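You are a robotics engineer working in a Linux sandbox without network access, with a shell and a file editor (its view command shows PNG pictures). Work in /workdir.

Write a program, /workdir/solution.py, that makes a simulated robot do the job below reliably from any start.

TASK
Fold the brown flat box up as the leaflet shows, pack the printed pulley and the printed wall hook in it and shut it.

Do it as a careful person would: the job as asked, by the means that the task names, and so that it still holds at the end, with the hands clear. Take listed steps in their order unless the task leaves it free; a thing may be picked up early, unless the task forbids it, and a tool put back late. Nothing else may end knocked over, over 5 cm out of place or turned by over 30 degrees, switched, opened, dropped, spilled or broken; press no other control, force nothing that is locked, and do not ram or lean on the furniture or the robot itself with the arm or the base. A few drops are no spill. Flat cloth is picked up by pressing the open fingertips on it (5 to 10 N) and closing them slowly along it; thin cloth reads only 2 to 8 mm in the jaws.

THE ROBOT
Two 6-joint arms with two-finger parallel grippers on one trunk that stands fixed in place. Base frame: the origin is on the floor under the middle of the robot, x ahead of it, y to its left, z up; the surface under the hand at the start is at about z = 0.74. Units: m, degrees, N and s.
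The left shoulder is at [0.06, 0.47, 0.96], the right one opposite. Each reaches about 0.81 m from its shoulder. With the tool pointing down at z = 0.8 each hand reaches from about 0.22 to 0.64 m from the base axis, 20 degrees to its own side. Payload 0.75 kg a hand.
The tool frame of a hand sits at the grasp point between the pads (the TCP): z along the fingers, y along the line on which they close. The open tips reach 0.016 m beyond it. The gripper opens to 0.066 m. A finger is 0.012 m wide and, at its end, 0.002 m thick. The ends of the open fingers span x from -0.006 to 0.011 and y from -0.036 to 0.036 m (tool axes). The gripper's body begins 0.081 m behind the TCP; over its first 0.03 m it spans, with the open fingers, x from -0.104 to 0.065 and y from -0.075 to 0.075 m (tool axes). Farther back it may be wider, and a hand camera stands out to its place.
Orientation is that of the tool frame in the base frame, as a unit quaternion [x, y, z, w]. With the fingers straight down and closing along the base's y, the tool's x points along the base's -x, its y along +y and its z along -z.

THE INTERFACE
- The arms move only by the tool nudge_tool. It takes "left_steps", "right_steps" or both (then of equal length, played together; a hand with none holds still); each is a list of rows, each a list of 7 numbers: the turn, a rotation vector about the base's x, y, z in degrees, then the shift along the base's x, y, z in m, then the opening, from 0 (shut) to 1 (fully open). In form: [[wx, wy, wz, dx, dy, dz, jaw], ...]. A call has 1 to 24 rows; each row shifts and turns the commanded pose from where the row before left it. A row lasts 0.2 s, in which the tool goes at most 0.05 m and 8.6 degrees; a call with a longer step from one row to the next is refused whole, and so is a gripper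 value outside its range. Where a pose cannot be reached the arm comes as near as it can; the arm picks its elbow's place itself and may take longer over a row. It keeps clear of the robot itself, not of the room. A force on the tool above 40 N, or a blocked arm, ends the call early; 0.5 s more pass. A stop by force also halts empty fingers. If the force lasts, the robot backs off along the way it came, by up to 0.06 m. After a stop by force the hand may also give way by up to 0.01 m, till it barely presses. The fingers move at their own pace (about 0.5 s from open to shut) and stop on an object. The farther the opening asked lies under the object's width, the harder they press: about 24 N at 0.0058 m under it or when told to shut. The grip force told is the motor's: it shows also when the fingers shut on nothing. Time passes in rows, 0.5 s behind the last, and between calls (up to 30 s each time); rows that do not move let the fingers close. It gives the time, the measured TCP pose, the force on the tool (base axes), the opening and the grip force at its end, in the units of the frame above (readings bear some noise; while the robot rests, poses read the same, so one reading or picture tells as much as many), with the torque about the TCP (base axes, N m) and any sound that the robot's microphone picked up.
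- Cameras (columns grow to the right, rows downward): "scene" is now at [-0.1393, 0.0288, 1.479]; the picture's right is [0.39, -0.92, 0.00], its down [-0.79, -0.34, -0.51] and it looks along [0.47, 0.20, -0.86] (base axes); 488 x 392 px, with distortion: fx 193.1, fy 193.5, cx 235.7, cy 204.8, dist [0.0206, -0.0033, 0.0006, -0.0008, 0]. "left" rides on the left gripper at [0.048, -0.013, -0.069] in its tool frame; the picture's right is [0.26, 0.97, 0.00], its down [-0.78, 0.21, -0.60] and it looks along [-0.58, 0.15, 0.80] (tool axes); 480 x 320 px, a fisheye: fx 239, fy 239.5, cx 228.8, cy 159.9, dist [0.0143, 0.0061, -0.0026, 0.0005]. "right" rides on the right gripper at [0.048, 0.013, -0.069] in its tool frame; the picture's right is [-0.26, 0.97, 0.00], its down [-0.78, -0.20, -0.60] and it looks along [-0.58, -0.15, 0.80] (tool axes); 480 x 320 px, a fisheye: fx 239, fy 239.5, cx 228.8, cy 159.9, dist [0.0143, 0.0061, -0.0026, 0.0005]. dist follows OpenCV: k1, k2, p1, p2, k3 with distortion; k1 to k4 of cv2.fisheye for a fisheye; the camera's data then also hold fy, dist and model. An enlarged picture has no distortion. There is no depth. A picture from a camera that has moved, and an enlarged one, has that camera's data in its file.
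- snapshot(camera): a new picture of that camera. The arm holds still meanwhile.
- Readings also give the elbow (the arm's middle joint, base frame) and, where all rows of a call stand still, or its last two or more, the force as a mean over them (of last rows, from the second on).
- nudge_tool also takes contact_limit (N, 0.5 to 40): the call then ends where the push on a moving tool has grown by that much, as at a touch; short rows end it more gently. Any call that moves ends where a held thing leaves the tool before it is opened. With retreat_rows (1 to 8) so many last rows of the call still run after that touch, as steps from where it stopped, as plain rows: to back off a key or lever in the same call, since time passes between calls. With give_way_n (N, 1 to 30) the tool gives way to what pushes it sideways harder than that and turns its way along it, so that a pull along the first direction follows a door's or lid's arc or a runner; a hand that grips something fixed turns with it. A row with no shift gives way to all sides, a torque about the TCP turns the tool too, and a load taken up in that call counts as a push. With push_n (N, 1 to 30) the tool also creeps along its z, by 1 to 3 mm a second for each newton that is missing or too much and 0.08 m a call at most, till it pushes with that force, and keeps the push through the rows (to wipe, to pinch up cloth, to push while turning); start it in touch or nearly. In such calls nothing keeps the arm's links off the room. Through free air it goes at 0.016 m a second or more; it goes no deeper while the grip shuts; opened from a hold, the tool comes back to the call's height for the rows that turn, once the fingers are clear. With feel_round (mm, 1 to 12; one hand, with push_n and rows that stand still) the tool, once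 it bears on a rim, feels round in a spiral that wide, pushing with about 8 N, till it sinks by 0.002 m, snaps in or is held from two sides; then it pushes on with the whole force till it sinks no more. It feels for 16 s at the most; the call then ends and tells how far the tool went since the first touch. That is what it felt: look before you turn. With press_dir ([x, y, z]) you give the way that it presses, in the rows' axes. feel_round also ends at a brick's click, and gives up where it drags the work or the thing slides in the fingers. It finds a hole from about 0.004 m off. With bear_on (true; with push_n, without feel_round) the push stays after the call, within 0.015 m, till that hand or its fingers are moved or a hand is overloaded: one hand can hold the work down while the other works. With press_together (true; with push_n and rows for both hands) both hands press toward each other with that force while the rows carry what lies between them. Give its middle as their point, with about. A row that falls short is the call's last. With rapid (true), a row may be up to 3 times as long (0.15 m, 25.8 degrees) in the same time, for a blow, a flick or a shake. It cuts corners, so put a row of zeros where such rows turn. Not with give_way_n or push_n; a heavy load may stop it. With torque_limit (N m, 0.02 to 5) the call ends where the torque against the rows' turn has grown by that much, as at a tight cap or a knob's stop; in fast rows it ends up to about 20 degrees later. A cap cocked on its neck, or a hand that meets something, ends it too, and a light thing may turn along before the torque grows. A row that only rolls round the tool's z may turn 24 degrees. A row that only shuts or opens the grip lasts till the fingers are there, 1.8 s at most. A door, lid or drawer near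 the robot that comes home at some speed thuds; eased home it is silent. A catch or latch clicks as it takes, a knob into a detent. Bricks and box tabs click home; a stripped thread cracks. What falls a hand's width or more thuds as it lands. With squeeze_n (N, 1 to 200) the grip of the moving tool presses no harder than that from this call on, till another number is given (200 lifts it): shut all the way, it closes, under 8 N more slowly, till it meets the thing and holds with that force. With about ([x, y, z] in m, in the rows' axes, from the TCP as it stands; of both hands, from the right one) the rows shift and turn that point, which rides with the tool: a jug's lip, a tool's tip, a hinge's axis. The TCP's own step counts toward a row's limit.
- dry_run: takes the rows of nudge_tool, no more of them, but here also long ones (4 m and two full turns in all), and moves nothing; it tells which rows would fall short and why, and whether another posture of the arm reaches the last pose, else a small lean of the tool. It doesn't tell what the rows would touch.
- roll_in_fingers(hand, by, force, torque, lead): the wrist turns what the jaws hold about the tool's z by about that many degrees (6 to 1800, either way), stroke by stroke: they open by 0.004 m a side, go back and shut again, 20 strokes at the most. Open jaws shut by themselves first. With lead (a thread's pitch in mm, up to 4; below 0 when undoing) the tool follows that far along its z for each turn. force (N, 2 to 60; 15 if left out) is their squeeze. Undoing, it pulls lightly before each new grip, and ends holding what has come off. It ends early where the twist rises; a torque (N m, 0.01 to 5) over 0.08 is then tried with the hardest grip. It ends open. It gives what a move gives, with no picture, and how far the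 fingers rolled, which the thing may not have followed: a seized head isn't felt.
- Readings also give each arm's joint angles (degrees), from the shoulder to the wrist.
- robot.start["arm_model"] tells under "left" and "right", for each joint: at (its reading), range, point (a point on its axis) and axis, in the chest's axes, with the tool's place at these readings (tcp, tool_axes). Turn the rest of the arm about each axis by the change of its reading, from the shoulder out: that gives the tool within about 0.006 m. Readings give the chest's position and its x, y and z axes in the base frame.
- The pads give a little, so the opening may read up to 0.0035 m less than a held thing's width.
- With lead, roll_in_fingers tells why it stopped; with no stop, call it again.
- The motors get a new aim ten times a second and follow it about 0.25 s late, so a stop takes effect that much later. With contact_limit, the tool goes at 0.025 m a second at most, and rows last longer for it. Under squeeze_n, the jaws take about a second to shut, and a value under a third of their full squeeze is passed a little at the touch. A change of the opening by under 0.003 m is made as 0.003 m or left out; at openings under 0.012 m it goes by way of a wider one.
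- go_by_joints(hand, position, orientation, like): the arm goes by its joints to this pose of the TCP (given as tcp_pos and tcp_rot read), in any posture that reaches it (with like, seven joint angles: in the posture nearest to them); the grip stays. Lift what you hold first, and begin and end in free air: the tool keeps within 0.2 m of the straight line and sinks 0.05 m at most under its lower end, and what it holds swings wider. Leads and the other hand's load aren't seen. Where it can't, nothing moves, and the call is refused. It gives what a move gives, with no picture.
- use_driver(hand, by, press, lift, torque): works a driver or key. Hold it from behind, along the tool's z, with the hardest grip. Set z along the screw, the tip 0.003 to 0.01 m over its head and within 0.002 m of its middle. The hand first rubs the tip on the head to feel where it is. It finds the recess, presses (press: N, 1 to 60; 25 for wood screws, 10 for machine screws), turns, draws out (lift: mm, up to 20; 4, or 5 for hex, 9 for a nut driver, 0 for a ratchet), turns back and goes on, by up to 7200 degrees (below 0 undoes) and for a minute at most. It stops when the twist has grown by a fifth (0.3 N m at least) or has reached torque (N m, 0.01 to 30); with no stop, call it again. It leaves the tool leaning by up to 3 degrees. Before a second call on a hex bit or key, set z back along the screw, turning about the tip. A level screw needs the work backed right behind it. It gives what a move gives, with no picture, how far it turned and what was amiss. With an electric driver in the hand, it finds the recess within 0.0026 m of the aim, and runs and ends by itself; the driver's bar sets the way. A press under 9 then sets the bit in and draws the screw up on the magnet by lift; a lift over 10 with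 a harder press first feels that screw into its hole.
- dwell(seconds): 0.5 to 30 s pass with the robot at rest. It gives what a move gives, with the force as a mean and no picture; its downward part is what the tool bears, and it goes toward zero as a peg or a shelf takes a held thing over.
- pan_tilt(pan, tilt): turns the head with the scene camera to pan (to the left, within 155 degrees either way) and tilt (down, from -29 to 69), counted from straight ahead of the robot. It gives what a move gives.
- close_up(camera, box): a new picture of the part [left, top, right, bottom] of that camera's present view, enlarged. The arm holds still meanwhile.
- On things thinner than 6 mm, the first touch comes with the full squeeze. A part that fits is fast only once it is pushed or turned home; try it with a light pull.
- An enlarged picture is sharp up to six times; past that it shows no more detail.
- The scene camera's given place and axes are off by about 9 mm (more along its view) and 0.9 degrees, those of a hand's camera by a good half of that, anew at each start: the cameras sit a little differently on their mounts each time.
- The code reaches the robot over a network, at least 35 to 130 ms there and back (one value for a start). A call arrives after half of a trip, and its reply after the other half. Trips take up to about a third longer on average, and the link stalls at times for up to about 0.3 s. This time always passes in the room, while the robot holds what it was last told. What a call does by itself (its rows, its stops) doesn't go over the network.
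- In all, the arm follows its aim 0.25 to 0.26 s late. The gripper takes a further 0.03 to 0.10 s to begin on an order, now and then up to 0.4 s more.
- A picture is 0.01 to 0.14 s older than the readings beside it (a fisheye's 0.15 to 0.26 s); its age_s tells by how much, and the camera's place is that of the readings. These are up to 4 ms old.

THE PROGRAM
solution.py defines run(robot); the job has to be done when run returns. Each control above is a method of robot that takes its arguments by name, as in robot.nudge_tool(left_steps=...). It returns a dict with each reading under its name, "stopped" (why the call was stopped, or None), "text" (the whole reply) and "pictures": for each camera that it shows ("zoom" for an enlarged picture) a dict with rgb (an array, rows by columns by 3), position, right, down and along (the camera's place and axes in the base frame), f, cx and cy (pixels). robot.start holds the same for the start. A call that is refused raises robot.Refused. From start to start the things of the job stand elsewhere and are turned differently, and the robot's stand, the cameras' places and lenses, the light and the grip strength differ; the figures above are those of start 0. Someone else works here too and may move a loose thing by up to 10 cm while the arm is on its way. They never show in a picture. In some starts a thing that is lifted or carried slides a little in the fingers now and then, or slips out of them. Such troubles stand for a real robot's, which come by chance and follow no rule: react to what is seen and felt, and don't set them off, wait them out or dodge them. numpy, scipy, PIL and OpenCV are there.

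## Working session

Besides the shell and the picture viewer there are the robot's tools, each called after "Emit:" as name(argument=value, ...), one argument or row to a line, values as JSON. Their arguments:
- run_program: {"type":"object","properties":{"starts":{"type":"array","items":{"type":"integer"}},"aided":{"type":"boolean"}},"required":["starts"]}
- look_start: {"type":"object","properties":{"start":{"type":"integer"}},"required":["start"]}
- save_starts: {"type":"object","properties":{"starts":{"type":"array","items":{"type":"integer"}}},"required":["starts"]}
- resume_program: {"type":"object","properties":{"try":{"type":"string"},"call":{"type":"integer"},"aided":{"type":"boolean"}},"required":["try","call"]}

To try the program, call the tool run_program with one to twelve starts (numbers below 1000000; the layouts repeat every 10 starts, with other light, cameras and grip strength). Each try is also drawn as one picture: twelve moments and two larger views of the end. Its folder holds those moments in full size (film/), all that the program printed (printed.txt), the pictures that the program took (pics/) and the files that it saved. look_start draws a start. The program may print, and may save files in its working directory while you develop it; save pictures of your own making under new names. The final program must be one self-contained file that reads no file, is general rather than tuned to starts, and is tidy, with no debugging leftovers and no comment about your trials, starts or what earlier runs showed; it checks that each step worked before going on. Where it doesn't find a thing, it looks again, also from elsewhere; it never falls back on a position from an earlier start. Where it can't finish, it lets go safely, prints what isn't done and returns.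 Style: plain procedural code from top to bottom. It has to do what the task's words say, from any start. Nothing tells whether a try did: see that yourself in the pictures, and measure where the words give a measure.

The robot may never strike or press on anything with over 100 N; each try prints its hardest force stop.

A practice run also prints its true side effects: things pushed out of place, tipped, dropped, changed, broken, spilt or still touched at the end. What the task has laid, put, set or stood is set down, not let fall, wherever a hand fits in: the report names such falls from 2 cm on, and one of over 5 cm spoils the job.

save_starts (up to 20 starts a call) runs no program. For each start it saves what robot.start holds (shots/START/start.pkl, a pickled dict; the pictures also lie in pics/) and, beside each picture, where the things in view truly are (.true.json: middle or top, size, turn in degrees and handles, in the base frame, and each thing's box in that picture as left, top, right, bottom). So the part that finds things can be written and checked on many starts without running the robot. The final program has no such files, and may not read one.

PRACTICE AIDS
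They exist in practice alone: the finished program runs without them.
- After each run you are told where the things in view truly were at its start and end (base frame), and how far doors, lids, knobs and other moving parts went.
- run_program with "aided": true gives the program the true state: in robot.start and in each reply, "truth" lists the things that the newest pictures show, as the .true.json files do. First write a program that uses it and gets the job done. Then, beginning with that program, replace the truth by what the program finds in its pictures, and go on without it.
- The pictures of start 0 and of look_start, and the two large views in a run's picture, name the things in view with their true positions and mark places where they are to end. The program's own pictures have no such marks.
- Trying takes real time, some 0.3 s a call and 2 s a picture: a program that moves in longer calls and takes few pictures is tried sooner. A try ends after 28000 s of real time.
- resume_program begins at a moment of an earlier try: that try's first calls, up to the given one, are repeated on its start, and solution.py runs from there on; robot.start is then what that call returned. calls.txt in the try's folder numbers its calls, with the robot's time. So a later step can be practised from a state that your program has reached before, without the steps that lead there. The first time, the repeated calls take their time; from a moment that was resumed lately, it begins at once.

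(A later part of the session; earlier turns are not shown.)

```bash
cd /workdir; cat src/d_see2.py src/e_fold.py
```

```text
# ---------------------------------------------------------------- seeing the half-folded box and the parts
# Every picture is laid out on the table's plane, where a thing covers the shadow that it casts from the camera.

CELL = 0.0015
GRID = np.arange(0.15, 0.85, CELL), np.arange(-0.55, 0.45, CELL)
SLABS = {name: np.array([(x, y, z) for x, y in panel[3] for z in (0, THICK)]) for name, panel in PANELS.items()}


def cast(eye, points):
    """Where the rays from a camera through these points meet the table."""
    rays = points - eye
    return eye[:2] + rays[:, :2] * (TABLE - eye[2]) / np.minimum(rays[:, 2:], -0.02)


def shadow(eye, pose, frames):
    mask = np.zeros((len(GRID[0]), len(GRID[1])), 'uint8')
    for name, (A, a) in frames.items():
        cells = (cast(eye, from_box(SLABS[name] @ A.T + a, pose)) - [GRID[0][0], GRID[1][0]]) / CELL
        cv2.fillConvexPoly(mask, cv2.convexHull(np.round(16 * cells[:, ::-1]).astype('int32')), 1, shift=4)
    return mask


def table_colours(pic):
    rgb = top_view(dict(pic, rgb=cv2.GaussianBlur(pic['rgb'], (0, 0), 0.8)), *GRID, TABLE)
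    r, g, b = np.nan_to_num(rgb).transpose(2, 0, 1)
    return (r - b) / (r + g + b + 30), r + g + b, g < 0.9 * b


def learn_colours(pic):
    """How warm the table and the card look to this camera, and how bright the card is."""
    warmth, bright, _ = table_colours(pic)
    card = shadow(pic['position'], S['box'], panel_frames({}))
    lit = bright > 0.4 * np.percentile(bright[card > 0], 90)
    around, card = (cv2.dilate(card, np.ones((21, 21))) > card) & lit, (card > 0) & lit
    S['colours'][pic.get('hand', 'scene')] = np.percentile(warmth[around], 35), np.median(warmth[card]), np.median(bright[card])


def card_votes(pic):
    """+1 where the picture shows card, -1 where it shows something else, 0 where it cannot tell."""
    table, card, usual = S['colours'][pic.get('hand', 'scene')]
    warmth, bright, purple = table_colours(pic)
    votes = np.clip(4 * ((warmth - table) / (card - table) - 0.55), -1, 1)
    dark = cv2.morphologyEx(((bright < 0.55 * usual) & (votes < 0)).astype('uint8'), cv2.MORPH_OPEN, np.ones((3, 3)))
    votes[(dark > 0) | (bright < 0.25 * usual) | purple | S['clutter']] = 0
    return votes.astype('float32')


def learn_clutter():
    """Leave out the places around the flat box that could be taken for card, such as the floor."""
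    scene = corrected(S['scene'])
    blank = cv2.dilate(shadow(scene['position'], S['box'], panel_frames({})), np.ones((15, 15)))
    S['clutter'] = cv2.dilate(((card_votes(scene) > -0.3) & (blank == 0)).astype('uint8'), np.ones((7, 7))) > 0


def match_box(pics, free=(), steps=(8, 4, 2, 1, 0.5)):
    """The pose and the free folds whose shadows cover the card best, and how well their rims agree (1 at best)."""
    views = [(pic['position'], card_votes(pic)) for pic in pics]
    scale = np.array([0.001, 0.001, 0.4] + [1.0] * len(free))

    def shadows(x):
        frames = panel_frames({**S['folds'], **dict(zip(free, x[3:]))})
        return [(shadow(eye, x[:3], frames), votes) for eye, votes in views]

    def score(x):
        return sum(cv2.mean(votes, mask)[0] * cv2.countNonZero(mask) for mask, votes in shadows(x))

    x = np.r_[S['box'], [S['folds'].get(name, 0) for name in free]]
    for step in steps:
        best, improved = score(x), True
        while improved:
            improved = False
            for move in step * np.vstack([np.diag(scale), -np.diag(scale)]):
                while (tried := score(x + move)) > best:
                    x, best, improved = x + move, tried, True
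        if step == 8:
            for i in range(3, len(x)):
                x = max((np.r_[x[:i], angle, x[i + 1:]] for angle in (x[i], *range(0, 101, 10))), key=score)
    mask, votes = shadows(x)[0]
    inner, outer = mask > cv2.erode(mask, np.ones((11, 11))), cv2.dilate(mask, np.ones((11, 11))) > mask
    agree = (votes[inner].sum() - votes[outer].sum()) / (np.abs(votes[inner | outer]).sum() + 100)
    return x[:3], dict(zip(free, x[3:])), agree


def box_picture(half=0.22):
    return close_look(from_box([0, -0.06, 0.03]), half)


def away(pose, distance, degrees):
    return np.linalg.norm(S['box'][:2] - pose[:2]) > distance or abs(S['box'][2] - pose[2]) > degrees


def lid_folds():
    """Once the back wall is up, it and the lid stand free."""
    return ('back', 'lid') if S['folds'].get('back') else ()


def locate():
    """Find the box's pose anew; while its lid lies flat, the lid's cut edges tell it best."""
    free = lid_folds()
    for half in (0.22, 0.26, 0.3, 0.22):
        pic, before = box_picture(half), S['box']
        S['box'], folds, agree = match_box([pic], free)
        if agree > 0.6 and not away(before, 0.03, 10):
            S['folds'].update(folds)
            if not free:
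                flat = [name for name, (A, _) in panel_frames(S['folds']).items() if A[2, 2] > 0.999]
                S['box'], _ = fit_flat(pic, flat, S['box'], (8, 4))
            return
    raise Failed('the box was not found')


def watch_box():
    if away(match_box([box_picture()], steps=(4, 2, 1))[0], 0.007, 3):
        raise Failed('the box has moved')


def check_fold(name, least, *hands):
    """Measure a fold with the scene camera and the cameras of these hands."""
    free = dict.fromkeys((*lid_folds(), name))
    angle = match_box([box_picture()] + [take(hand) for hand in hands], free, (8, 4, 2))[1][name]
    if angle < least:
        S['folds'][name] = max(angle, 0)
        raise Failed('the %s stands at only %.0f degrees' % (name, angle))


# name: the outline, the place to grip it and the width there. The hook is gripped across its x.
PARTS = {'pulley': (0.025 * np.array([rz(a)[0, :2] for a in range(0, 360, 15)]), (0, 0), 0.05),
         'wall hook': (np.array([(-36, -18), (36, -18), (36, 18), (7, 18), (7, 11), (29, 11), (29, -3), (21, -11), (-36, -11)]) / 1000,
                       (-0.014, -0.0145), 0.007)}
PART_HEIGHT = 0.019


def part_colour(name, rgb):
    r, g, b = np.nan_to_num(rgb).transpose(2, 0, 1)
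    if name == 'pulley':
        return (np.minimum(g, b) - r > 0.08 * (r + g + b) + 4) & (b > 0.78 * g) & (g > 0.8 * b)
    return (np.minimum(r, b) - g > 0.05 * (r + g + b) + 3) & (b > 0.6 * r) & (r > 0.6 * b)


def fit_part(name, pic, near, reach):
    """A part's place, turn and side up within `reach` of a point, and how well its shape fits there."""
    cell, size = 0.001, 70
    xs, ys = (c + np.arange(-reach - size * cell, reach + size * cell, cell) for c in near[:2])
    seen = part_colour(name, top_view(pic, xs, ys, TABLE)).astype('float32')
    seen = cv2.morphologyEx(seen, cv2.MORPH_CLOSE, np.ones((5, 5)))
    best = dict(fit=0.0)
    for yaw, mirror in [(0, 1)] if name == 'pulley' else [(yaw, mirror) for yaw in range(0, 360, 4) for mirror in (1, -1)]:
        outline, shape = near[:2] + (PARTS[name][0] * [1, mirror]) @ rz(yaw)[:2, :2].T, np.zeros((2 * size + 1, 2 * size + 1), 'uint8')
        for z in np.linspace(TABLE, TABLE + PART_HEIGHT, 6):
            corners = (cast(pic['position'], np.column_stack([outline, np.full(len(outline), z)])) - near[:2]) / cell + size
            cv2.fillPoly(shape, [np.round(16 * corners[:, ::-1]).astype('int32')], 1, shift=4)
        shared = cv2.matchTemplate(seen, shape.astype('float32'), cv2.TM_CCORR)
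        i, j = np.unravel_index(shared.argmax(), shared.shape)
        fit = shared[i, j] / (shape.sum() + seen[i:i + 2 * size + 1, j:j + 2 * size + 1].sum() - shared[i, j])
        if fit > best['fit']:
            best = dict(fit=fit, place=np.array([xs[i + size], ys[j + size], TABLE]), yaw=yaw, mirror=mirror)
    return best


def search_part(name, pic):
    """The patch of a picture that is most like the part in colour and shape."""
    cell = 0.003
    xs, ys = np.arange(0.24, 0.80, cell), np.arange(-0.42, 0.42, cell)
    seen = part_colour(name, top_view(pic, xs, ys, TABLE + PART_HEIGHT / 2)).astype('uint8')
    _, _, stats, middles = cv2.connectedComponentsWithStats(seen)
    areas, parts = stats[1:, 4] * cell ** 2, [dict(fit=0.0)]
    for k in [k for k in np.argsort(np.abs(areas - 0.0024)) if 0.0003 < areas[k] < 0.005][:2]:
        near = np.array([xs[0] + cell * middles[k + 1, 1], ys[0] + cell * middles[k + 1, 0], TABLE])
        parts.append(fit_part(name, pic if 'hand' in pic else close_look(near, 0.09), near, 0.03))
    return max(parts, key=lambda part: part['fit'])


def find_part(name):
    """Look for a part with the scene camera; if that does not show it whole, with each hand's camera too."""
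    parts = [search_part(name, close_look(np.array([0.52, 0, TABLE]), 0.32))]
    for hand, x, y, azimuth in (('right', 0.52, -0.25, 60), ('left', 0.52, 0.25, -60), ('right', 0.36, -0.36, 0), ('left', 0.36, 0.16, -90)):
        if parts[-1]['fit'] > 0.65:
            break
        swing({hand: joints_for(hand, np.array([x, y, 1.0]), tool(azimuth, 0))}, OPENING, rest=3)
        parts.append(search_part(name, take(hand)))
        stand_back(hand)
    part = max(parts, key=lambda part: part['fit'])
    if part['fit'] < 0.35:
        raise Failed('the %s was not found' % name)
    return part


# ---------------------------------------------------------------- holding, shifting and folding

SIDE = {'left': 1, 'right': -1}
OTHER = {'left': 'right', 'right': 'left'}
END = np.array([0.0025, 0.0, 0.016])
HEEL = np.array([0.0085, 0.0, 0.016])
FLANK = np.array([0.0185, 0.0, -0.012])


def wait(seconds):
    note(S['robot'].dwell(seconds=seconds))


def box_vector(v):
    return rz(S['box'][2]) @ np.asarray(v, float)


def leaned(R, outward, degrees):
    """The tool leant so that its body hangs out along a direction of the box."""
    return turn(degrees * np.cross(UP, box_vector(outward))) @ R


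def pad(R, outward, opening, point=END):
    """The tip of the finger that stands farther out along a direction of the box."""
    return point + [0, np.sign(R[:, 1] @ box_vector(outward)) * opening / 2, 0]


def aimed_at(hand):
    return S['goal'][hand][0] + S['goal'][hand][1] @ END


def safe_height():
    return TABLE + (0.21 if S['folds'].get('back') else 0.11)


def rise(hand):
    if aimed_at(hand)[2] < safe_height() - 0.001:
        line(hand, [way(np.r_[aimed_at(hand)[:2], safe_height()], speed=0.025)], END)


def fly(hand, p, R, point=END, opening=None, watch=False):
    """Rise, cross over at a safe height and come down to a place; a box that nothing holds is watched on the way."""
    rise(hand)
    swing({hand: joints_for(hand, np.r_[p[:2], max(p[2], safe_height())], R, point)}, opening, rest=0)
    if watch:
        watch_box()
    line(hand, [way(p, speed=0.025)], point)
    if watch:
        watch_box()


def stand_back(*hands):
    for hand in hands:
        rise(hand)
    swing({hand: inverse(hand, np.array([0.38, 0.27 * SIDE[hand] - 0.07, 0.98]), tool(-60 * SIDE[hand], 10)) for hand in hands}, OPENING)


def pinching(hand):
    return 0.0008 < gap(hand) < 0.013 and S['reading'][hand + '_grasp_force'] > 3


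def check_pinch(hand, name):
    if not pinching(hand):
        raise Failed('the %s is not between the fingers' % name)


def pinch(hand, name):
    """Shut the fingers on a panel; if it stood askew and they stopped early, shut them once more."""
    line(hand, [way(opening=0)], END, rest=2)
    if S['reading'][hand + '_grasp_force'] < 11:
        line(hand, [way(opening=gap(hand) + 0.005)], END, rest=1)
        line(hand, [way(opening=0)], END, rest=2)
    check_pinch(hand, name)


def heel(R):
    """The middle between the fingertips' lowest corners."""
    return np.array([0.0085 if R[2, 0] < 0 else -0.003, 0.0, 0.016])


def hold(hand, place, azimuth, tilt, roll=0, opening=OPENING, force=6):
    """Hold the card down with the fingertips."""
    point = heel(box_tool(azimuth, tilt, roll))
    fly(hand, from_box([*place, 0.02]), box_tool(azimuth, tilt, roll), point, opening, watch=True)
    line(hand, [way(from_box([*place, THICK])), way(push=-force * UP)], point, rest=1)


def let_go(hand):
    point = heel(S['goal'][hand][1])
    p = tip_at(hand, point)
    line(hand, [way(p, speed=0.008), way(p + 0.02 * UP)], point)


def together(ways, point):
    """Both hands go through their waypoints in step."""
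    tracks = {hand: line_track(hand, ways[hand], point) for hand in ways}
    n = max(len(track) for track in tracks.values())
    for hand, track in tracks.items():
        table = np.array([[*S['aim'][hand], S['opening'][hand]]] + [[*q, opening] for q, opening in track])
        steps = np.column_stack([np.interp(np.linspace(0, 1, n + 1)[1:], np.linspace(0, 1, len(table)), column) for column in table.T])
        tracks[hand] = [(step[:6], step[6]) for step in steps]
    return play(tracks, rest=1)


def shift_box(pose):
    """Slide the box to a pose, with one hand on its bottom and one on its lid."""
    places = {'left': (0, 0.02), 'right': (0, -0.19)}
    tools = {}
    for hand, place in places.items():
        ends = [(from_box([*place, 0], at) - SHOULDER[hand])[:2] for at in (S['box'], pose)]
        tools[hand] = tool(heading(sum(ends)), np.clip(300 * (max(map(np.linalg.norm, ends)) - 0.55), 10, 38))
        fly(hand, from_box([*place, 0.02]), tools[hand], HEEL, 0.008, watch=True)
    together({hand: [way(from_box([*place, THICK])), way(push=-4 * UP)] for hand, place in places.items()}, HEEL)
    S['box'] = np.array(pose, float)
    goals = {hand: from_box([*place, THICK]) for hand, place in places.items()}
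    together({hand: [way(goal, push=-4 * UP, speed=0.012)] for hand, goal in goals.items()}, HEEL)
    together({hand: [way(goal + (goal - tip_at(hand, HEEL)) * [1, 1, 0], push=-4 * UP)] for hand, goal in goals.items()}, HEEL)
    together({hand: [way(tip_at(hand, HEEL)), way(tip_at(hand, HEEL) + 0.02 * UP)] for hand in HANDS}, HEEL)
    stand_back(*HANDS)


def pry(hand, edge, outward, azimuth):
    """Raise a flat panel's cut edge: nip it against a fingertip that stands on the card, and roll over that tip."""
    edge, outward = np.array([*edge, 0.0]), np.array([*outward, 0.0])

    def nip(inward, height, roll, opening, force):
        R = leaned(box_tool(azimuth, 0), -outward, roll)
        inner = from_box(edge - inward * outward + height * UP)
        return way(inner + R @ (END - pad(R, -outward, opening)), R, opening, -force * UP, 0.008)

    for roll in (-2, -1, -3):
        first = nip(0.060, 0.02, roll, OPENING, 0)
        fly(hand, first['p'], first['R'], END, OPENING, watch=True)
        line(hand, [nip(0.060, 0.004, roll, OPENING, 0), nip(0.060, 0.004, roll, OPENING, 13)], END, rest=1)
        line(hand, [nip(0.058, 0.004, roll, 0.053, 13)] * 3 + [nip(0.058, 0.004, 28, 0.049, 7)], END)
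        nipped = S['reading'][hand + '_grasp_force'] > 1.5
        wait(4)
        line(hand, [nip(0.057, 0.004, 28, 0.049, 0), nip(0.057, 0.008, 28, 0.056, 0), nip(0.057, 0.04, 28, 0.056, 0)], END)
        stand_back(hand)
        locate()
        if nipped:
            return


def sweep(hand, crease, outward, width, azimuth, tilt, lean, angle, name):
    """Get a fingertip under a raised edge, push the panel over to an angle and hold it there while the crease sets."""
    crease, outward = np.array([*crease, THICK / 2]), np.array([*outward, 0.0])
    R = leaned(box_tool(azimuth, tilt), outward, lean)
    tip = pad(R, outward, OPENING, HEEL)

    def arc(a, force, radius=width - 0.009):
        along, normal = (np.cos(np.radians(b)) * outward + np.sin(np.radians(b)) * UP for b in (a, a + 90))
        return way(from_box(crease + radius * along - 0.0015 * normal), push=force * box_vector(normal))

    outside = from_box(crease + (width + 0.008) * outward)
    fly(hand, outside + 0.015 * UP, R, tip, OPENING)
    line(hand, [way(outside, speed=0.006), arc(4, 0)], tip)
    line(hand, [arc(a, min(a / 25, 3)) for a in np.linspace(15, angle, 9)], tip, rest=1)
    wait(8)
    line(hand, [arc(a, 0) for a in np.linspace(angle - 15, 0.6 * angle - 20, 4)], tip)
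    S['folds'][name] = 0.6 * angle


def fold_side(s):
    where = 'far' if s > 0 else 'near'
    pry('right', (s * 0.129, -0.055), (s, 0), 90)
    hold('left', (-s * 0.015, 0.05), -90, 30)
    sweep('right', (s * 0.0815, -0.045), (s, 0), 0.0475, 90, 22 if s < 0 else 28, 18 if s < 0 else 12, 135, where + ' side')
    let_go('left')
    stand_back(*HANDS)
    check_fold(where + ' side', 62, *HANDS)


def fold_ear(hand, s):
    """Take an ear by its faces, turn it round its crease and hold it there while the crease sets."""
    e = SIDE[hand]
    name = ('far ' if s > 0 else 'near ') + ('front ear' if e > 0 else 'back ear')
    if name in S['folds']:
        return

    def at(angle, height=0.031, opening=None):
        p = from_box([s * 0.085, e * 0.0735, height] + rz(s * e * angle) @ [0, e * 0.034, 0])
        return way(p, box_tool(e * (s * min(angle, wrist_stop) - 90), 0), opening, speed=0.012)

    # The back wall jams on ears that stick out, so the back ears are bent farther.
    most, wrist_stop = 128 if e > 0 else 147, 100
    while wrist_stop < most and joint_margin(joints_for(hand, at(wrist_stop)['p'], at(wrist_stop)['R'], END)) > 4:
        wrist_stop += 1
    first = at(0)
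    fly(hand, first['p'], first['R'], END, 0.03)
    pinch(hand, name)
    line(hand, [at(a) for a in np.linspace(12, most, 12)], END)
    wait(9)
    check_pinch(hand, name)
    rest = 0.6 * most
    line(hand, [at(a) for a in np.linspace(most - 12, rest, 4)] + [at(rest, opening=0.025), at(rest, 0.065)], END)
    S['folds'][name] = rest


def fold_ears(hand):
    e = SIDE[hand]
    hold(OTHER[hand], (0, -e * 0.042), 90 * e, 32, 180, 0.012)
    for s in (-1, 1):
        fold_ear(hand, s)
    let_go(OTHER[hand])
    stand_back(*HANDS)


def on_panel(name, point, folds):
    """Where a point of the flat blank gets to with these folds."""
    A, a = panel_frames(folds)[name]
    return from_box(A @ np.asarray(point, float) + a)


def on_inner_wall(along, wall, over):
    """A point of the inner wall's outer face and the way into the card there (box frame), for these two bends."""
    inner = max(min(over / 2, 10), over - 90)
    A, a = panel_frames({'front': wall, 'top': over - inner, 'inner': inner})['inner']
    return A @ [0.0, 0.1316 + along, 0] + a, A[:, 2]


def curl_front():
    """Raise the front wall by the inner wall's end, and bend the two creases at its top in."""
    def at(along, wall, over, force=0.0):
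        p, normal = on_inner_wall(along, wall, over)
        return way(from_box(p), push=force * box_vector(normal), speed=0.006)

    pry('left', (0, 0.178), (0, 1), 0)
    hold('right', (0, -0.034), 90, 32, 180, 0.012, force=8)
    R = leaned(box_tool(0, 0), (0, 1, 0), 35)
    tip = pad(R, (0, 1, 0), OPENING)
    fly('left', from_box([0, 0.187, 0.015]), R, tip, OPENING)
    line('left', [way(from_box([0, 0.187, 0.0015]), speed=0.006), at(0.037, 1, 4)], tip)
    line('left', [at(0.036, *w) for w in ((10, 15, 0.3), (24, 22, 0.8), (38, 25, 1.3), (52, 25, 1.7), (66, 25, 2), (80, 25, 2),
                                          (92, 30, 3), (93, 45, 3.5), (93, 60, 3), (93, 70, 2))], tip)
    wait(6)
    line('left', [at(0.036, 80, 55), at(0.036, 65, 48), at(0.036, 50, 40), at(0.04, 35, 35)], tip)
    S['folds'].update(front=54, top=20, inner=18)
    let_go('right')
    stand_back(*HANDS)
    check_fold('front', 35, *HANDS)


def bear_on_back_ears(height, opening, force):
    """Pressing on the back ears draws both sides upright."""
    line('right', [way(from_box([0, -0.075, height]), opening=opening, push=-force * UP, speed=0.004)], FLANK, rest=1)


def roll_inner_wall():
    """With one finger outside the front wall, the other rolls the inner wall over the ears and squeezes it flat."""
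    def span(wall, over, outside, height, inward, down, along=0.035):
        front, back = on_inner_wall(along, wall, over)[0], np.array([0, 0.0767 + outside, height])
        lean = np.degrees(np.arctan2(front[2] - back[2], back[1] - front[1]))
        return way(from_box((front + back) / 2), leaned(box_tool(0, 0), (0, 1, 0), lean), np.linalg.norm(front - back),
                   box_vector([0, -inward, -down]), 0.005)

    def astride(width, height, down, opening):
        return way(from_box([0, 0.0785 - width / 2, height]), box_tool(0, 0), opening, -down * UP, 0.004)

    if S['folds']['top'] < 40:
        up = ((42, 34, 0.092, 0.050, 0, 0), (56, 40, 0.068, 0.054, 0.3, 0), (70, 45, 0.044, 0.055, 0.8, 0))
        over = ((88, 52, 0.018, 0.048, 1.2, 1), (90, 70, 0.010, 0.037, 1, 2, 0.034), (90, 92, 0.008, 0.031, 0.5, 3, 0.034))
        outside = 0.007
    else:
        up = ((40, 70, 0.06, 0.032, 0, 0), (54, 70, 0.032, 0.03, 0, 0), (70, 70, 0.016, 0.03, 0.8, 0, 0.03))
        over = ((90, 70, 0.002, 0.031, 2, 0, 0.027), (90, 100, 0.002, 0.031, 2, 1, 0.028))
        outside = 0.002
    first = span(*up[0])
    fly('left', first['p'], first['R'], END, first['opening'])
    line('left', [span(*w) for w in up[1:]], END)
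    bear_on_back_ears(0.04, 0.047, 7)
    S['folds'].update(top=55, inner=40)
    line('left', [span(*w) for w in over], END)
    # The inner wall only just fits between the sides, so they are left free to give way.
    bear_on_back_ears(0.044, 0.05, 0)
    # Dragging the box along keeps the front wall upright till the inner wall hooks behind the ears.
    for over in (108, 118, 128):
        S['box'] = S['box'] + [*box_vector([0, -0.003, 0])[:2], 0]
        line('left', [span(90, over, 0.005, 0.026, 0.5, 3)], END)
    line('left', [span(90, 140, 0.005, 0.022, 0, 2.5, 0.037)], END)
    line('left', [astride(0.036, 0.012, 1.5, 0.036), astride(0.034, 0.007, 0, 0.034)], END)
    line('left', [astride(0.024, 0.007, 0, 0.022), astride(0.016, 0.008, 0, 0.01), astride(0.01, 0.008, 0, 0)], END, rest=2)
    # The tabs scrape over the bottom; if they stick, easing the wall upward frees them.
    for lift in (2, 4, 6):
        if gap('left') > 0.012:
            line('left', [astride(0.01, 0.008, -lift, 0)], END, rest=3)
    if gap('left') > 0.012:
        line('left', [astride(0.03, 0.008, 2, OPENING), astride(0.03, 0.075, 0, OPENING)], END)
        raise Failed('the inner wall jammed')
    line('left', [astride(0.01, 0.008, 8, 0)], END, rest=2)
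    line('left', [astride(0.01, 0.008, 8, 0.008)], END, rest=4)
    bear_on_back_ears(0.041, 0.05, 4)
    line('left', [astride(0.01, 0.008, 2, 0.02), astride(0.01, 0.008, 0, 0.045), astride(0.01, 0.075, 0, 0.045)], END)
    learn_command('left', 0.8)


def press_ridge(offset=0.0):
    """Press the front wall's top down with both fingertips."""
    swing({'left': joints_for('left', from_box([0, 0.0705 + offset, 0.07]), box_tool(-90, 0), END)}, 0.05)
    learn_command('left', 0.8)
    line('left', [way(from_box([0, 0.0705 + offset, 0.052]), speed=0.005), way(push=-18 * UP, speed=0.005)], END, rest=10)
    line('left', [way(from_box([0, 0.0705 + offset, 0.07]))], END)


def lock_front():
    """The right hand draws both sides upright; the left one rolls the inner wall down and presses till its tabs click."""
    clicks = S['clicks']
    fly('right', from_box([0, -0.077, 0.07]), box_tool(90, 60), FLANK, OPENING, watch=True)
    line('right', [way(from_box([0, -0.077, 0.049])), way(push=-5 * UP)], FLANK, rest=1)
    bear_on_back_ears(0.043, 0.055, 8)
    roll_inner_wall()
    for offset in (0, -0.003, 0.003):
        press_ridge(offset)
        if S['clicks'] > clicks:
            break
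    line('right', [way(speed=0.004), way(from_box([0, -0.074, 0.07]))], FLANK)
    stand_back(*HANDS)
    if S['clicks'] == clicks:
        raise Failed('the tabs did not click')
    S['folds'].update(dict.fromkeys([name for name in PANELS if 'side' in name or 'ear' in name.split()] + ['front', 'top', 'inner'], 90))
    check_fold('front', 78, *HANDS)
```

```bash
cd /workdir; cat src/f_lid.py src/g_pack.py src/h_run.py; cat dev/dbg.py dev/mk.sh dev/s.sh dev/g.sh
```

```text
# ---------------------------------------------------------------- the back wall, the wings and the flap

# Tool axes in the flat blank: fingers along the lid toward the bottom, one on each face of the card.
ALONG_LID = np.array([[-1.0, 0, 0], [0, 0, 1], [0, 1, 0]])


def at_panel(name, folds, point, R, opening=None, tipped=0.0, **options):
    """A waypoint that rides with a panel; the box may be tipped over its front edge."""
    A, a = panel_frames(folds)[name]
    T, edge = rx(-tipped), np.array([0, 0.078, 0])
    return way(from_box(T @ (A @ point + a - edge) + edge), rz(S['box'][2]) @ T @ A @ R, opening, **options)


def on_front_wall(tipped=0.0, height=0.02, **options):
    return at_panel('bottom', {}, [0, 0.0735, height], tool(0, 0), tipped=tipped, **options)


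def take_front_wall():
    if not pinching('left'):
        above = on_front_wall(height=0.065)
        fly('left', above['p'], above['R'], END, 0.04, watch=True)
        line('left', [on_front_wall()], END)
        pinch('left', 'front wall')
        line('left', [way(push=-5 * UP)], END)


def leave_front_wall():
    if pinching('left'):
        line('left', [way(opening=0.04), way(aimed_at('left') + 0.05 * UP)], END)
        stand_back('left')


def carry_box(pose):
    """Slide the box by its front wall."""
    take_front_wall()
    start, ways = S['box'], []
    for t in np.linspace(0.25, 1, 4):
        S['box'] = start + t * (np.array(pose) - start)
        ways.append(on_front_wall(speed=0.01))
    line('left', ways + [way(push=-5 * UP)], END, rest=2)


def raise_back():
    """Tip the box so that a finger gets under the lid, and swing the back wall up by it."""
    def under(back, tipped=0.0, depth=0.07, clear=0.0, **options):
        R = rx(0.28 * back) @ ALONG_LID
        tip = np.array([0, depth - 0.308, -clear])
        return at_panel('lid', {'back': back}, tip + R[:, 1] * OPENING / 2, R, OPENING, tipped, **options)

    take_front_wall()
    fly('right', from_box([-0.014, -0.105, 0.028]), box_tool(90, 45), END, OPENING)
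    line('right', [way(from_box([x, y, 0.028])) for x in (-0.014, 0.014) for y in (-0.105, -0.058, -0.105)], END)
    stand_back('right')
    line('left', [on_front_wall(t, speed=0.005) for t in (5, 10, 15)], END)
    first = under(0, 15, -0.02, 0.025)
    fly('right', first['p'], first['R'], END, OPENING)
    line('right', [under(0, 15, clear=0.025), under(0, 15)], END)
    together({'left': [on_front_wall(t, speed=0.003) for t in (10, 5, 0)] + [way(push=-6 * UP)],
              'right': [under(b, t, speed=0.004) for b, t in ((12, 10), (24, 5), (36, 0))]}, END)
    line('right', [under(b, speed=0.006) for b in range(44, 101, 8)], END)
    wait(6)
    line('right', [under(b) for b in range(92, 51, -8)] + [under(48, clear=0.01), under(48, 0, -0.02, 0.01)], END)
    S['folds'].update(back=42)
    stand_back('right')
    check_fold('back', 30, 'right')


def fold_wing(s):
    """Turn a wing in by its faces, then squeeze it against the lid so far that it springs back to a right angle."""
    name = ('far' if s > 0 else 'near') + ' wing'

    def grip(angle, slant=60, out=0.0, opening=None, radius=0.02, **options):
        R = rz(s * slant) @ ALONG_LID @ rz(90 - 90 * s)
        point = [s * (0.077 + radius), -0.222, THICK / 2] - out * R[:, 2]
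        return at_panel(name, {**S['folds'], name: angle}, point, R, opening, **options)

    def astride(angle):
        half = np.radians(90 - angle / 2)
        return grip(angle / 2 - 90, 25, 0, 0.078 * np.sin(half) + THICK / np.cos(half), 0.006 - 0.039 * np.cos(half), speed=0.005)

    take_front_wall()
    start = S['folds'].get(name, 0)
    if start < 75:
        first = grip(start, 25, 0.05)
        fly('right', first['p'], first['R'], END, 0.036)
        line('right', [grip(start, 25)], END)
        pinch('right', name)
        line('right', [grip(a, 25) for a in np.linspace(start, 70, 7)] + [grip(70, 25, opening=0.016), grip(70)], END)
        pinch('right', name)
        line('right', [grip(a) for a in (80, 90, 100, 110, 120, 128, 134, 139)], END, rest=1)
        wait(10)
        line('right', [grip(a) for a in (125, 110, 95)] + [grip(80, opening=0.03), grip(80, out=0.04)], END)
        S['folds'][name] = 78
    outside = grip(-40, 25, 0, OPENING, 0.06)
    fly('right', outside['p'], outside['R'], END, OPENING)
    line('right', [grip(-50, 25, 0, OPENING, 0)] + [astride(a) for a in (80, 95, 110, 125, 140, 152, 163)], END)
    wait(11)
    line('right', [astride(a) for a in (140, 110, 90)] + [outside], END)
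    S['folds'][name] = 92
    stand_back('right')
    check_fold(name, 84, 'right')


def fold_flap():
    R = rz(-10) @ ALONG_LID

    def grip(angle, out=0.0, opening=None):
        return at_panel('flap', {**S['folds'], 'flap': angle}, [0, -0.288, THICK / 2] - out * R[:, 2], R, opening)

    start = S['folds'].get('flap', 0)
    first = grip(start, 0.04)
    take_front_wall()
    fly('right', first['p'], first['R'], END, OPENING)
    line('right', [grip(start)], END)
    pinch('right', 'flap')
    line('right', [grip(a) for a in np.linspace(start + 10, 98, 9)], END)
    wait(8)
    line('right', [grip(a) for a in (85, 72, 60)] + [grip(56, opening=0.04), grip(56, 0.04)], END)
    S['folds'].update(flap=56)
    stand_back('right')
    check_fold('flap', 38, 'right')


def lower_lid():
    """With the left hand on the front wall, the right one pushes the lid over near its hinge till the wings are inside."""
    def behind(back, lid, along, tilt, force=0.0, clear=0.0):
        R = leaned(box_tool(0, 0), (0, -1, 0), tilt)
        A, a = panel_frames({'back': back, 'lid': lid})['lid']
        tip = from_box(A @ [0, -0.1247 - along, -clear] + a)
        return way(tip - 0.032 * R[:, 1], R, 0.06, force * box_vector(A[:, 2]), 0.008)

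    R = box_tool(-90, 55, 180)
    fly('left', from_box([0, 0.075, 0.07]), R, heel(R), OPENING, watch=True)
    line('left', [way(from_box([0, 0.075, 0.051])), way(push=-7 * UP)], heel(R), rest=1)
    back = min(S['folds']['back'], 42)
    first = behind(back, min(S['folds']['lid'], 0), 0.125, 60, clear=0.012)
    fly('right', first['p'] + box_vector([0, -0.045, 0]), first['R'], END, first['opening'])
    line('right', [first] + [behind(*w) for w in ((back + 3, 0, 0.125, 60), (55, 0, 0.11, 58, 0.3), (68, 0, 0.09, 55, 0.6), (80, 0, 0.07, 52, 1),
                                        (90, 0, 0.052, 50, 1.3), (90, 15, 0.05, 48, 2.5), (90, 30, 0.05, 46, 2.5))], END)
    line('right', [behind(90, 42, 0.05, 44, 2.5), behind(90, 52, 0.05, 42, 3), behind(90, 62, 0.05, 40, 3)], END, rest=1)
    line('left', [way(from_box([0, 0.075, 0.053])), way(from_box([0, 0.13, 0.06]))], heel(R))


def tuck_flap():
    """One finger of the left hand bears the lid down while the other bends the flap in behind the front wall."""
    def straddle(lid, flap, force=0.0, above=0.0, down=1.0):
        frames = panel_frames({'back': 89, 'lid': lid, 'flap': flap})
        top, front = (frames[name][0] @ [0, y, 0] + frames[name][1] for name, y in (('lid', -0.2376), ('flap', -0.2946)))
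        lean = np.degrees(np.arctan2(top[2] - front[2], front[1] - top[1]))
        return way(from_box((top + front) / 2 + above * UP), leaned(box_tool(0, 0), (0, 1, 0), lean), np.linalg.norm(top - front),
                   box_vector([0, -force, -down]), 0.005)

    def on_top(lid, lean, down):
        R = leaned(box_tool(0, 0), (0, 1, 0), lean)
        top = on_panel('lid', [0, -0.2376, 0], {'back': 90, 'lid': lid})
        return way(top + 0.03 * R[:, 1], R, 0.06, -down * UP, 0.005)

    first = straddle(62, 54, 0, 0.03, 0)
    fly('left', first['p'], first['R'], END, first['opening'])
    line('left', [straddle(62, 54, 0, 0, 0), straddle(66, 58, 0.3)], END, rest=1)
    line('left', [straddle(66, 70, 1.5), straddle(67, 85, 3), straddle(69, 103, 4.5)], END, rest=1)
    line('left', [straddle(74, 103, 4), straddle(78, 100, 3.5)], END, rest=1)
    line('left', [on_top(80, 20, 1.5), on_top(90, 0, 3)], END, rest=1)
    line('left', [on_top(90, 0, 5)], END, rest=1)
    stand_back('right')
    wait(10)
    line('left', [on_top(90, 0, 0), on_top(80, 0, 0)], END)
    stand_back('left')


def shut_lid():
    leave_front_wall()
    lower_lid()
    tuck_flap()
    S['folds'].update(back=90, lid=90, flap=90)
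    wait(5)
    check_fold('lid', 84, *HANDS)
    check_fold('flap', 70, *HANDS)


# ---------------------------------------------------------------- packing

def block(xs, ys, zs):
    return [(x, y, z) for x in np.linspace(*xs, 5) for y in np.linspace(*ys, 5) for z in zs]


# Points of the gripper's rail, bracket and camera, from between the fingertips.
HULL = np.array(block((-0.02, 0.032), (-0.075, 0.075), (-0.075, -0.105)) + block((-0.105, -0.03), (-0.022, 0.022), (-0.083, -0.14))
                + block((0.035, 0.065), (-0.028, 0.028), (-0.062, -0.095))) - END
FINGERS = np.array(block((-0.005, 0.005), (-0.035, 0.035), (0,)) + block((-0.025, 0.025), (-0.055, 0.055), (-0.05,)))


def clearance(p, R):
    """How far a gripper beside the open box keeps from the table, the tray and the lid."""
    x, y, z = to_box(p + np.vstack([FINGERS, HULL]) @ R.T).T
    tray = np.max([np.abs(x) - 0.085, np.abs(y) - 0.08, z - 0.052], axis=0)
    lid = np.max([np.abs(x) - 0.085, np.abs(y + 0.155) - 0.08, z - 0.17], axis=0)
    if np.abs(to_box(p)[:2]).max() < 0.08:
        tray, lid = tray[len(FINGERS):], lid[len(FINGERS):]
    return min(z[len(FINGERS):].min(), tray.min(), lid.min())


def comfort(hand, p, R):
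    """How many degrees the arm's joints keep from their limits and from the stretched arm."""
    q = joints_for(hand, p, R, END)
    return min(joint_margin(q), q[2] - 24)


def part_grip(name, part, hand, tilt, roll):
    """The tool's axes, and the fingertips' place for an opening, that grip a part with the fingers tilted outward."""
    _, (u, v), width = PARTS[name]
    middle = part['place'] + rz(part['yaw']) @ [u, part['mirror'] * v, PART_HEIGHT / 2]
    R = tool(heading(middle - SHOULDER[hand]), tilt)
    if name == 'wall hook':
        across = unit(np.cross(R[:, 2], rz(part['yaw'])[:, 0]))
        R = np.column_stack([np.cross(across, R[:, 2]), across, R[:, 2]])
    R = R @ rz(roll)

    def place(opening):
        height = TABLE + 0.003 + abs(R[2, 1]) * opening / 2 + 0.006 * abs(R[2, 0])
        return middle + R[:, 2] * (height - middle[2]) / R[2, 2]

    return R, place


def place_in_box(name, part, hand, R, p):
    """The best of the ways to set a part that is held like this down in its half of the bottom: comfort, place, axes."""
    options = []
    for side in (1, -1):
        if name == 'pulley':
            spin, spot = S['box'][2] + 90 * side - heading(R[:, 1]), (-0.03, -0.003)
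        else:
            spin, spot = S['box'][2] + 90 * side - part['yaw'], (0.025 if side * part['mirror'] < 0 else 0.037, -0.004 - 0.014 * side)
        grip = part['place'] + rz(part['yaw']) @ [PARTS[name][1][0], part['mirror'] * PARTS[name][1][1], 0]
        p1, R1 = from_box([*spot, THICK]) + rz(spin) @ (p - grip), rz(spin) @ R
        wrist = abs(joints_for(hand, p1, R1, END)[5] - joints_for(hand, p, R, END)[5])
        options.append((min(comfort(hand, p1 + z * UP, R1) for z in (0, 0.07)) - wrist / 100, p1, R1))
    return max(options, key=lambda option: option[0])


def plan_grip(name, part):
    """The hand, tilt and roll that reach a part best, and the slide that brings it nearer if it is too far off to be lifted."""
    options = []
    for hand, tilt, roll, most in itertools.product(HANDS, range(0, 51, 5), (0, 180, 90, 270), (0, 0.04, 0.08, 0.2)):
        if roll % 180 and (name != 'pulley' or tilt > 5):
            continue
        R, place = part_grip(name, part, hand, tilt, roll)
        p, slide = place(PARTS[name][2]), [0.55, 0.2 * SIDE[hand], TABLE] - part['place']
        slide *= min(most / max(np.linalg.norm(slide), 0.001), 1)
        if not most and (tilt > 10 or place_in_box(name, part, hand, R, p)[0] < 8):
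            continue
        path = [p + t * slide - back * R[:, 2] for t in (0, 0.5, 1) for back in (0, 0.08)]
        ease, room = min(comfort(hand, point, R) for point in path), min(clearance(point, R) for point in path)
        if ease > 0 and room > 0.003:
            merit = 40 * (not most) + 60 * np.linalg.norm(slide) + min(ease, 12) + 1000 * min(room, 0.015) - 0.4 * tilt
            options.append((merit - abs(joints_for(hand, p, R, END)[5]) / 100 - roll % 180 / 30, hand, tilt, roll, slide))
    if not options:
        raise Failed('the %s lies where no hand gets at it' % name)
    return max(options, key=lambda option: option[0])[1:]


def holding(hand, name):
    width = PARTS[name][2]
    return S['reading'][hand + '_grasp_force'] > 3 and 0.4 * width < gap(hand) < width + 0.015


def grip_part(name, part, hand, tilt, roll):
    """Look again from close by, then close the fingers on the part. Tells how it was gripped, or None."""
    width = PARTS[name][2]
    opening = min(width + 0.026, OPENING)
    R, place = part_grip(name, part, hand, tilt, roll)
    above = place(opening) - 0.06 * R[:, 2]
    rise(hand)
    swing({hand: joints_for(hand, above - 0.08 * R[:, 2], R, END)}, OPENING, rest=0)
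    line(hand, [way(above, speed=0.02)], END, rest=3)
    again = fit_part(name, take(hand), part['place'], 0.03)
    if again['fit'] < 0.45 or np.linalg.norm(again['place'] - part['place']) > 0.015:
        return None
    if again['fit'] > 0.65:
        if np.cos(np.radians(again['yaw'] - part['yaw'])) < 0.95:
            return None
        part = again
    R, place = part_grip(name, part, hand, tilt, roll)
    line(hand, [way(place(opening) - 0.04 * R[:, 2], R, opening), way(place(opening), speed=0.006)], END, rest=1)
    line(hand, [way(place(width + 0.008), opening=width + 0.008, speed=0.005), way(opening=0)], END, rest=2)
    return (part, R, place(width + 0.008)) if holding(hand, name) else None


def release(hand, name):
    line(hand, [way(opening=min(max(gap(hand), PARTS[name][2]) + 0.013, OPENING), speed=0.004)], END, rest=1)
    line(hand, [way(aimed_at(hand) - 0.08 * S['goal'][hand][1][:, 2])], END)


def in_box(name, part):
    """Whether the part lies on the bottom, clear of where the wings and the flap come down."""
    outline = np.column_stack([PARTS[name][0] * [1, part['mirror']], 0 * PARTS[name][0][:, 0]])
    x, y, _ = to_box(part['place'] + outline @ rz(part['yaw']).T).T
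    return np.abs(x).max() < 0.074 and -0.076 < y.min() and y.max() < 0.06


def pack(name):
    leave_front_wall()
    set_down = False
    for _ in range(8):
        part = find_part(name)
        locate()
        if set_down and in_box(name, part):
            return
        set_down = False
        hand, tilt, roll, slide = plan_grip(name, part)
        gripped = grip_part(name, part, hand, tilt, roll)
        if gripped:
            part, R, p = gripped
            if slide.any():
                line(hand, [way(p + slide)], END, rest=1)
            else:
                _, p1, R1 = place_in_box(name, part, hand, R, p)
                line(hand, [way(p + 0.075 * UP)], END)
                if holding(hand, name):
                    swing({hand: joints_for(hand, p1 + 0.072 * UP, R1, END)})
                if holding(hand, name):
                    line(hand, [way(p1 + 0.02 * UP), way(p1, push=-1.5 * UP, speed=0.005)], END, rest=2)
                    set_down = holding(hand, name)
        release(hand, name)
        stand_back(hand)
    raise Failed('the %s could not be put in the box' % name)


# ---------------------------------------------------------------- the job

# What to do, and the box's pose (x, y, turn) at which both arms reach well for it.
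STEPS = (('fold the near side up', (0.44, -0.055, -12), fold_side, -1),
         ('fold the far side up', (0.418, -0.055, -12), fold_side, 1),
         ('fold the back ears in', (0.418, -0.055, -12), fold_ears, 'right'),
         ('fold the front ears in', (0.42, 0.085, 0), fold_ears, 'left'),
         ('fold the front wall up', (0.42, 0.085, 0), curl_front),
         ('lock the front wall', (0.42, 0.085, 0), lock_front),
         ('fold the back wall up', (0.40, 0.02, 5), raise_back),
         ('fold the far wing in', (0.39, 0.04, -20), fold_wing, 1),
         ('fold the near wing in', (0.395, -0.025, 13), fold_wing, -1),
         ('fold the flap in', (0.395, -0.025, 13), fold_flap),
         ('pack the pulley', (0.38, 0.0, -20), pack, 'pulley'),
         ('pack the wall hook', (0.38, 0.0, -20), pack, 'wall hook'),
         ('shut the lid', (0.42, 0.03, 5), shut_lid))


def place_box(pose):
    for _ in range(4):
        locate()
        if not away(pose, 0.01, 4):
            return
        if S['folds'].get('inner', 0) < 90:
            shift_box(pose)
        else:
            carry_box(pose)
    raise Failed('the box could not be moved into reach')


def back_off():
    """Open the fingers a little, draw them out along themselves and stand back."""
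    for hand in HANDS[::-1]:
        try:
            p, R = true_pose(hand)
            if p[2] < TABLE + 0.2:
                line(hand, [way(opening=min(gap(hand) + 0.02, OPENING)), way(p - 0.04 * R[:, 2])], END)
            stand_back(hand)
        except Failed as trouble:
            print('While backing off, %s.' % trouble)


def perform(what, pose, action, *arguments):
    for _ in range(4):
        try:
            place_box(pose)
            action(*arguments)
            return True
        except Failed as trouble:
            print('Trying to %s: %s.' % (what, trouble))
            back_off()
    return False


def run(robot):
    left = list(STEPS)
    try:
        begin(robot)
        calibrate()
        while left and perform(*left[0]):
            left.pop(0)
    except (Failed, robot.Refused) as trouble:
        print('Stopping: %s.' % trouble)
        back_off()
    print('Not done: %s.' % ', '.join(step[0] for step in left) if left else 'The box is folded, packed and shut.')

# ======== development aids
import builtins, pickle, glob, time
np.set_printoptions(precision=4,suppress=True,linewidth=200)
D={'n':0,'truth':{}}
def print(*a,**k):
    with open('log.txt','a') as f: builtins.print(*a,file=f,**k)
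_note=note
def note(r):
    D['n']+=1
    for t in r.get('truth',[]): D['truth'][t['name'].replace('brown flat box ','')]=t
    if 'clock' in r:
        extra=[l for l in r['text'].split('\n') if not l.startswith(('stops so far','clock','left_','right_','chest','head pan','left joints allow','right joints allow'))]
        if extra: print('   !',D['n'],[e[:230] for e in extra])
    return _note(r)
SHORT={'right side':'sN','left side':'sF','right front ear':'fN','left front ear':'fF','right back ear':'bN','left back ear':'bF','front wall':'F','wall top':'T','inner wall':'I','back wall':'B','lid':'L','right lid wing':'wN','left lid wing':'wF','lid flap':'P'}
def fm(v,k=1,d=0): return '['+' '.join(f'{x*k:.{d}f}' for x in v)+']'
def truebox():
    b=D['truth']['brown flat box']; return np.array([*b['centre'][:2],(b['yaw'])%360-180])
def tstate(ang=None):
    T=D['truth']; b=T.get('brown flat box')
    if not b: return ''
    return ' '.join(['box',fm(to_box(b['centre']),1000),f"{truebox()[2]-S['box'][2]:.0f}/{b['tilt']}"]+[f"{s}={T[n]['now']:.0f}" for n,s in SHORT.items() if n in T and (s in ang.split() if ang else abs(T[n]['now'])>1.5)])
def show(h,tag='',ang=None,point=TIP):
    save(D['n'],True); p,R,_=S['goal'][h]; t=tip_at(h,point)
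    print(D['n'],tag,h[0],'tip',fm(to_box(t),1000),'err',fm(to_box(t)-to_box(p+R@point),1000),'F',fm(np.array(S['reading'][h+'_force'])@rz(S['box'][2])),tstate(ang))
def save(tag,quiet=False):
    a={k:v for k,v in S.items() if k not in('robot','dbg')}
    a['reading']={k:v for k,v in a['reading'].items() if k not in('pictures','truth')}
    if 'scene' in a: a['scene']={k:(v if k!='rgb' else v.shape) for k,v in a['scene'].items() if k!='brown'}
    pickle.dump((a,D),open(f'state_{tag}.pkl','wb'))
    if not quiet: print('SAVED',tag,'call',D['n'])
def load(robot,run,tag):
    st=open('/workdir/dev/start.txt').read().strip() if False else '*'
    a,b=pickle.load(open(glob.glob(f'/workdir/runs/{run}*/state_{tag}.pkl')[0],'rb')); S.update(a); S.setdefault('doubt',{}); D.update(b); S['robot']=robot
    if isinstance(S['scene']['rgb'],tuple): S['scene']['rgb']=np.zeros(S['scene']['rgb'],'uint8')
bp=lambda *p: from_box(p)
def look(X=0,Y=0,half=0.14): return close_look(bp(X,Y,0.03),half)
def bR(az,tilt,lean=0,roll=0):
    return rz(S['box'][2]) @ ry(lean) @ tool(az,tilt,roll)
def goto(hand,p,R,point=TIP,opening=None):
    swing({hand:joints_for(hand,p,R,point)},opening)

import sys as _sys
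def where(skip=('line','attempt','wait','play','swing','where','_w','report','run','<module>','<lambda>')):
    f=_sys._getframe(1); out=[]
    while f:
        if f.f_code.co_name in globals() and f.f_code.co_name not in skip: out.append((f.f_code.co_name,f.f_lineno-f.f_code.co_firstlineno))
        f=f.f_back
    return out
_line,_wait,_locate,_standback=line,wait,locate,stand_back
def _changes():
    T=D['truth']; b=T.get('brown flat box'); last=D.setdefault('last',{})
    if not b: return ''
    o=[]
    for n,s in SHORT.items():
        if n in T and s in D.get('ang','').split(): last[s]=T[n]['now']; o.append(f"{s}={last[s]:.1f}")
        elif n in T and abs(T[n]['now']-last.get(s,0))>1.5: last[s]=T[n]['now']; o.append(f"{s}={last[s]:.0f}")
    return ' '.join(['box',fm(to_box(b['centre']),1000),f"{(truebox()[2]-S['box'][2]+180)%360-180:.0f}/{b['tilt']:.0f}"]+o)
def line(hand,ways,point=TIP,rest=0,**o):
    t=_line(hand,ways,point,rest,**o); w=where() or [('run',0)]
    if not S.get('offline'):
        save(D['n'],True)
        if w[0][0] not in D.get('quiet',('fly','stand_back','let_go')):
            p,R,_=S['goal'][hand]; a=tip_at(hand,point); r=S['reading']
            print(D['n'],'%s:%d'%w[0],hand[0],fm(to_box(a),1000),'e',fm(to_box(a)-to_box(p+R@point),1000),'F',fm(np.array(r[hand+'_force'])@rz(S['box'][2])),f"g{gap(hand)*1000:.0f}/{r[hand+'_grasp_force']:.0f}",_changes())
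            if D.get('film') and w[0][0] in D['film']: look(*D.get('at',(0,0,0.16)))
    return t
def locate(*a,**k):
    r=_locate(*a,**k) if not S.get('offline') else 999
    if not S.get('offline'): save(D['n'],True); print(D['n'],'located',fm(S['box'],1,3),r,tstate(),'t=%.0f'%S['reading']['clock'])
    return r

_check_fold,_watch,_match,_perform,_find_part,_plan=check_fold,watch_box,match_box,perform,find_part,plan_grip
def match_box(pics,free=(),*a,**k):
    r=_match(pics,free,*a,**k); T=D['truth']
    if 'brown flat box' in T:
        tb=truebox(); d=(r[0]-tb); d[2]=(d[2]+180)%360-180
        print(D['n'],'  match',len(pics),fm(d*[1000,1000,1],1,1),{n:int(v) for n,v in r[1].items()},'%.2f'%r[2])
    else: print(D['n'],'  match',len(pics),fm(r[0],1,3),{n:int(v) for n,v in r[1].items()},'%.2f'%r[2])
    return r
def perform(what,*a):
    D['todo']=what; save(D['n'],True); print('==',D['n'],what,'t=%.0f'%S['reading']['clock'],tstate())
    return _perform(what,*a)
def find_part(name):
    p=_find_part(name); t=D['truth'].get('printed '+name)
    print(D['n'],'found',name,fm(p['place'][:2],1,3),p['yaw'],p['mirror'],'%.2f'%p['fit'],t and (t['centre'],t['yaw'],t['tilt'])); return p
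def plan_grip(name,part):
    r=_plan(name,part)
    if not S.get('offline'): print(D['n'],'plan',*r[:3],fm(r[3],1000))
    return r
def go_on(robot,run,tag,first=None,last=None,steps=None):
    load(robot,run,tag); names=[s[0] for s in STEPS]
    i=names.index(D['todo']) if first is None else first
    for st in STEPS[i:last]:
        if not perform(*st): print('GAVE UP'); break
    print('== end',D['n'],'t=%.0f'%S['reading']['clock'],tstate()); save(D['n'],True)
_run=run
def run(robot):
    _run(robot); print('== end',D['n'],'t=%.0f'%S['reading']['clock'],tstate())
#!/bin/bash
cd /workdir; cat src/*.py dev/dbg.py - > solution.py
#!/bin/bash
# summary of the last N runs
cd /workdir; for d in $(ls -d runs/* | tail -${1:-1}); do echo "#### $d"; python3 - $d <<'PY'
import sys,re
out=[]
for l in open(sys.argv[1]+'/log.txt'):
    l=l.rstrip()
    if l.startswith('=='):
        m=re.match(r'== (\d+) (.*) t=(\d+)',l)
        out.append('['+m.group(1)+' '+' '.join(m.group(2).replace('fold the ','').replace(' the','').split()[:2])+']' if m else '\n'+l)
    elif re.search('Try|Stop|Not done|While|stopped|GAVE|FAILED|packed',l) and 'left the tool' not in l: out.append('\n   '+l[:150]+'\n')
    elif 'heard' in l: out.append(re.search('heard: ([^\']*)',l).group(1)[:30])
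    elif re.search(r'match [23]',l): out.append(re.search(r'\{.*\}',l).group(0).split(': ')[-1][:-1])
    elif ' plan ' in l: out.append('plan:'+'/'.join(l.split()[2:5]))
    elif ' found ' in l: out.append('f'+l.split('] ')[1].split()[2])
print(' '.join(out))
PY
done
#!/bin/bash
cd /workdir; d=$(ls -d runs/* | tail -1); echo $d; grep -v "match" $d/log.txt | sed 's/ run:0//' | cut -c1-${1:-170}
```

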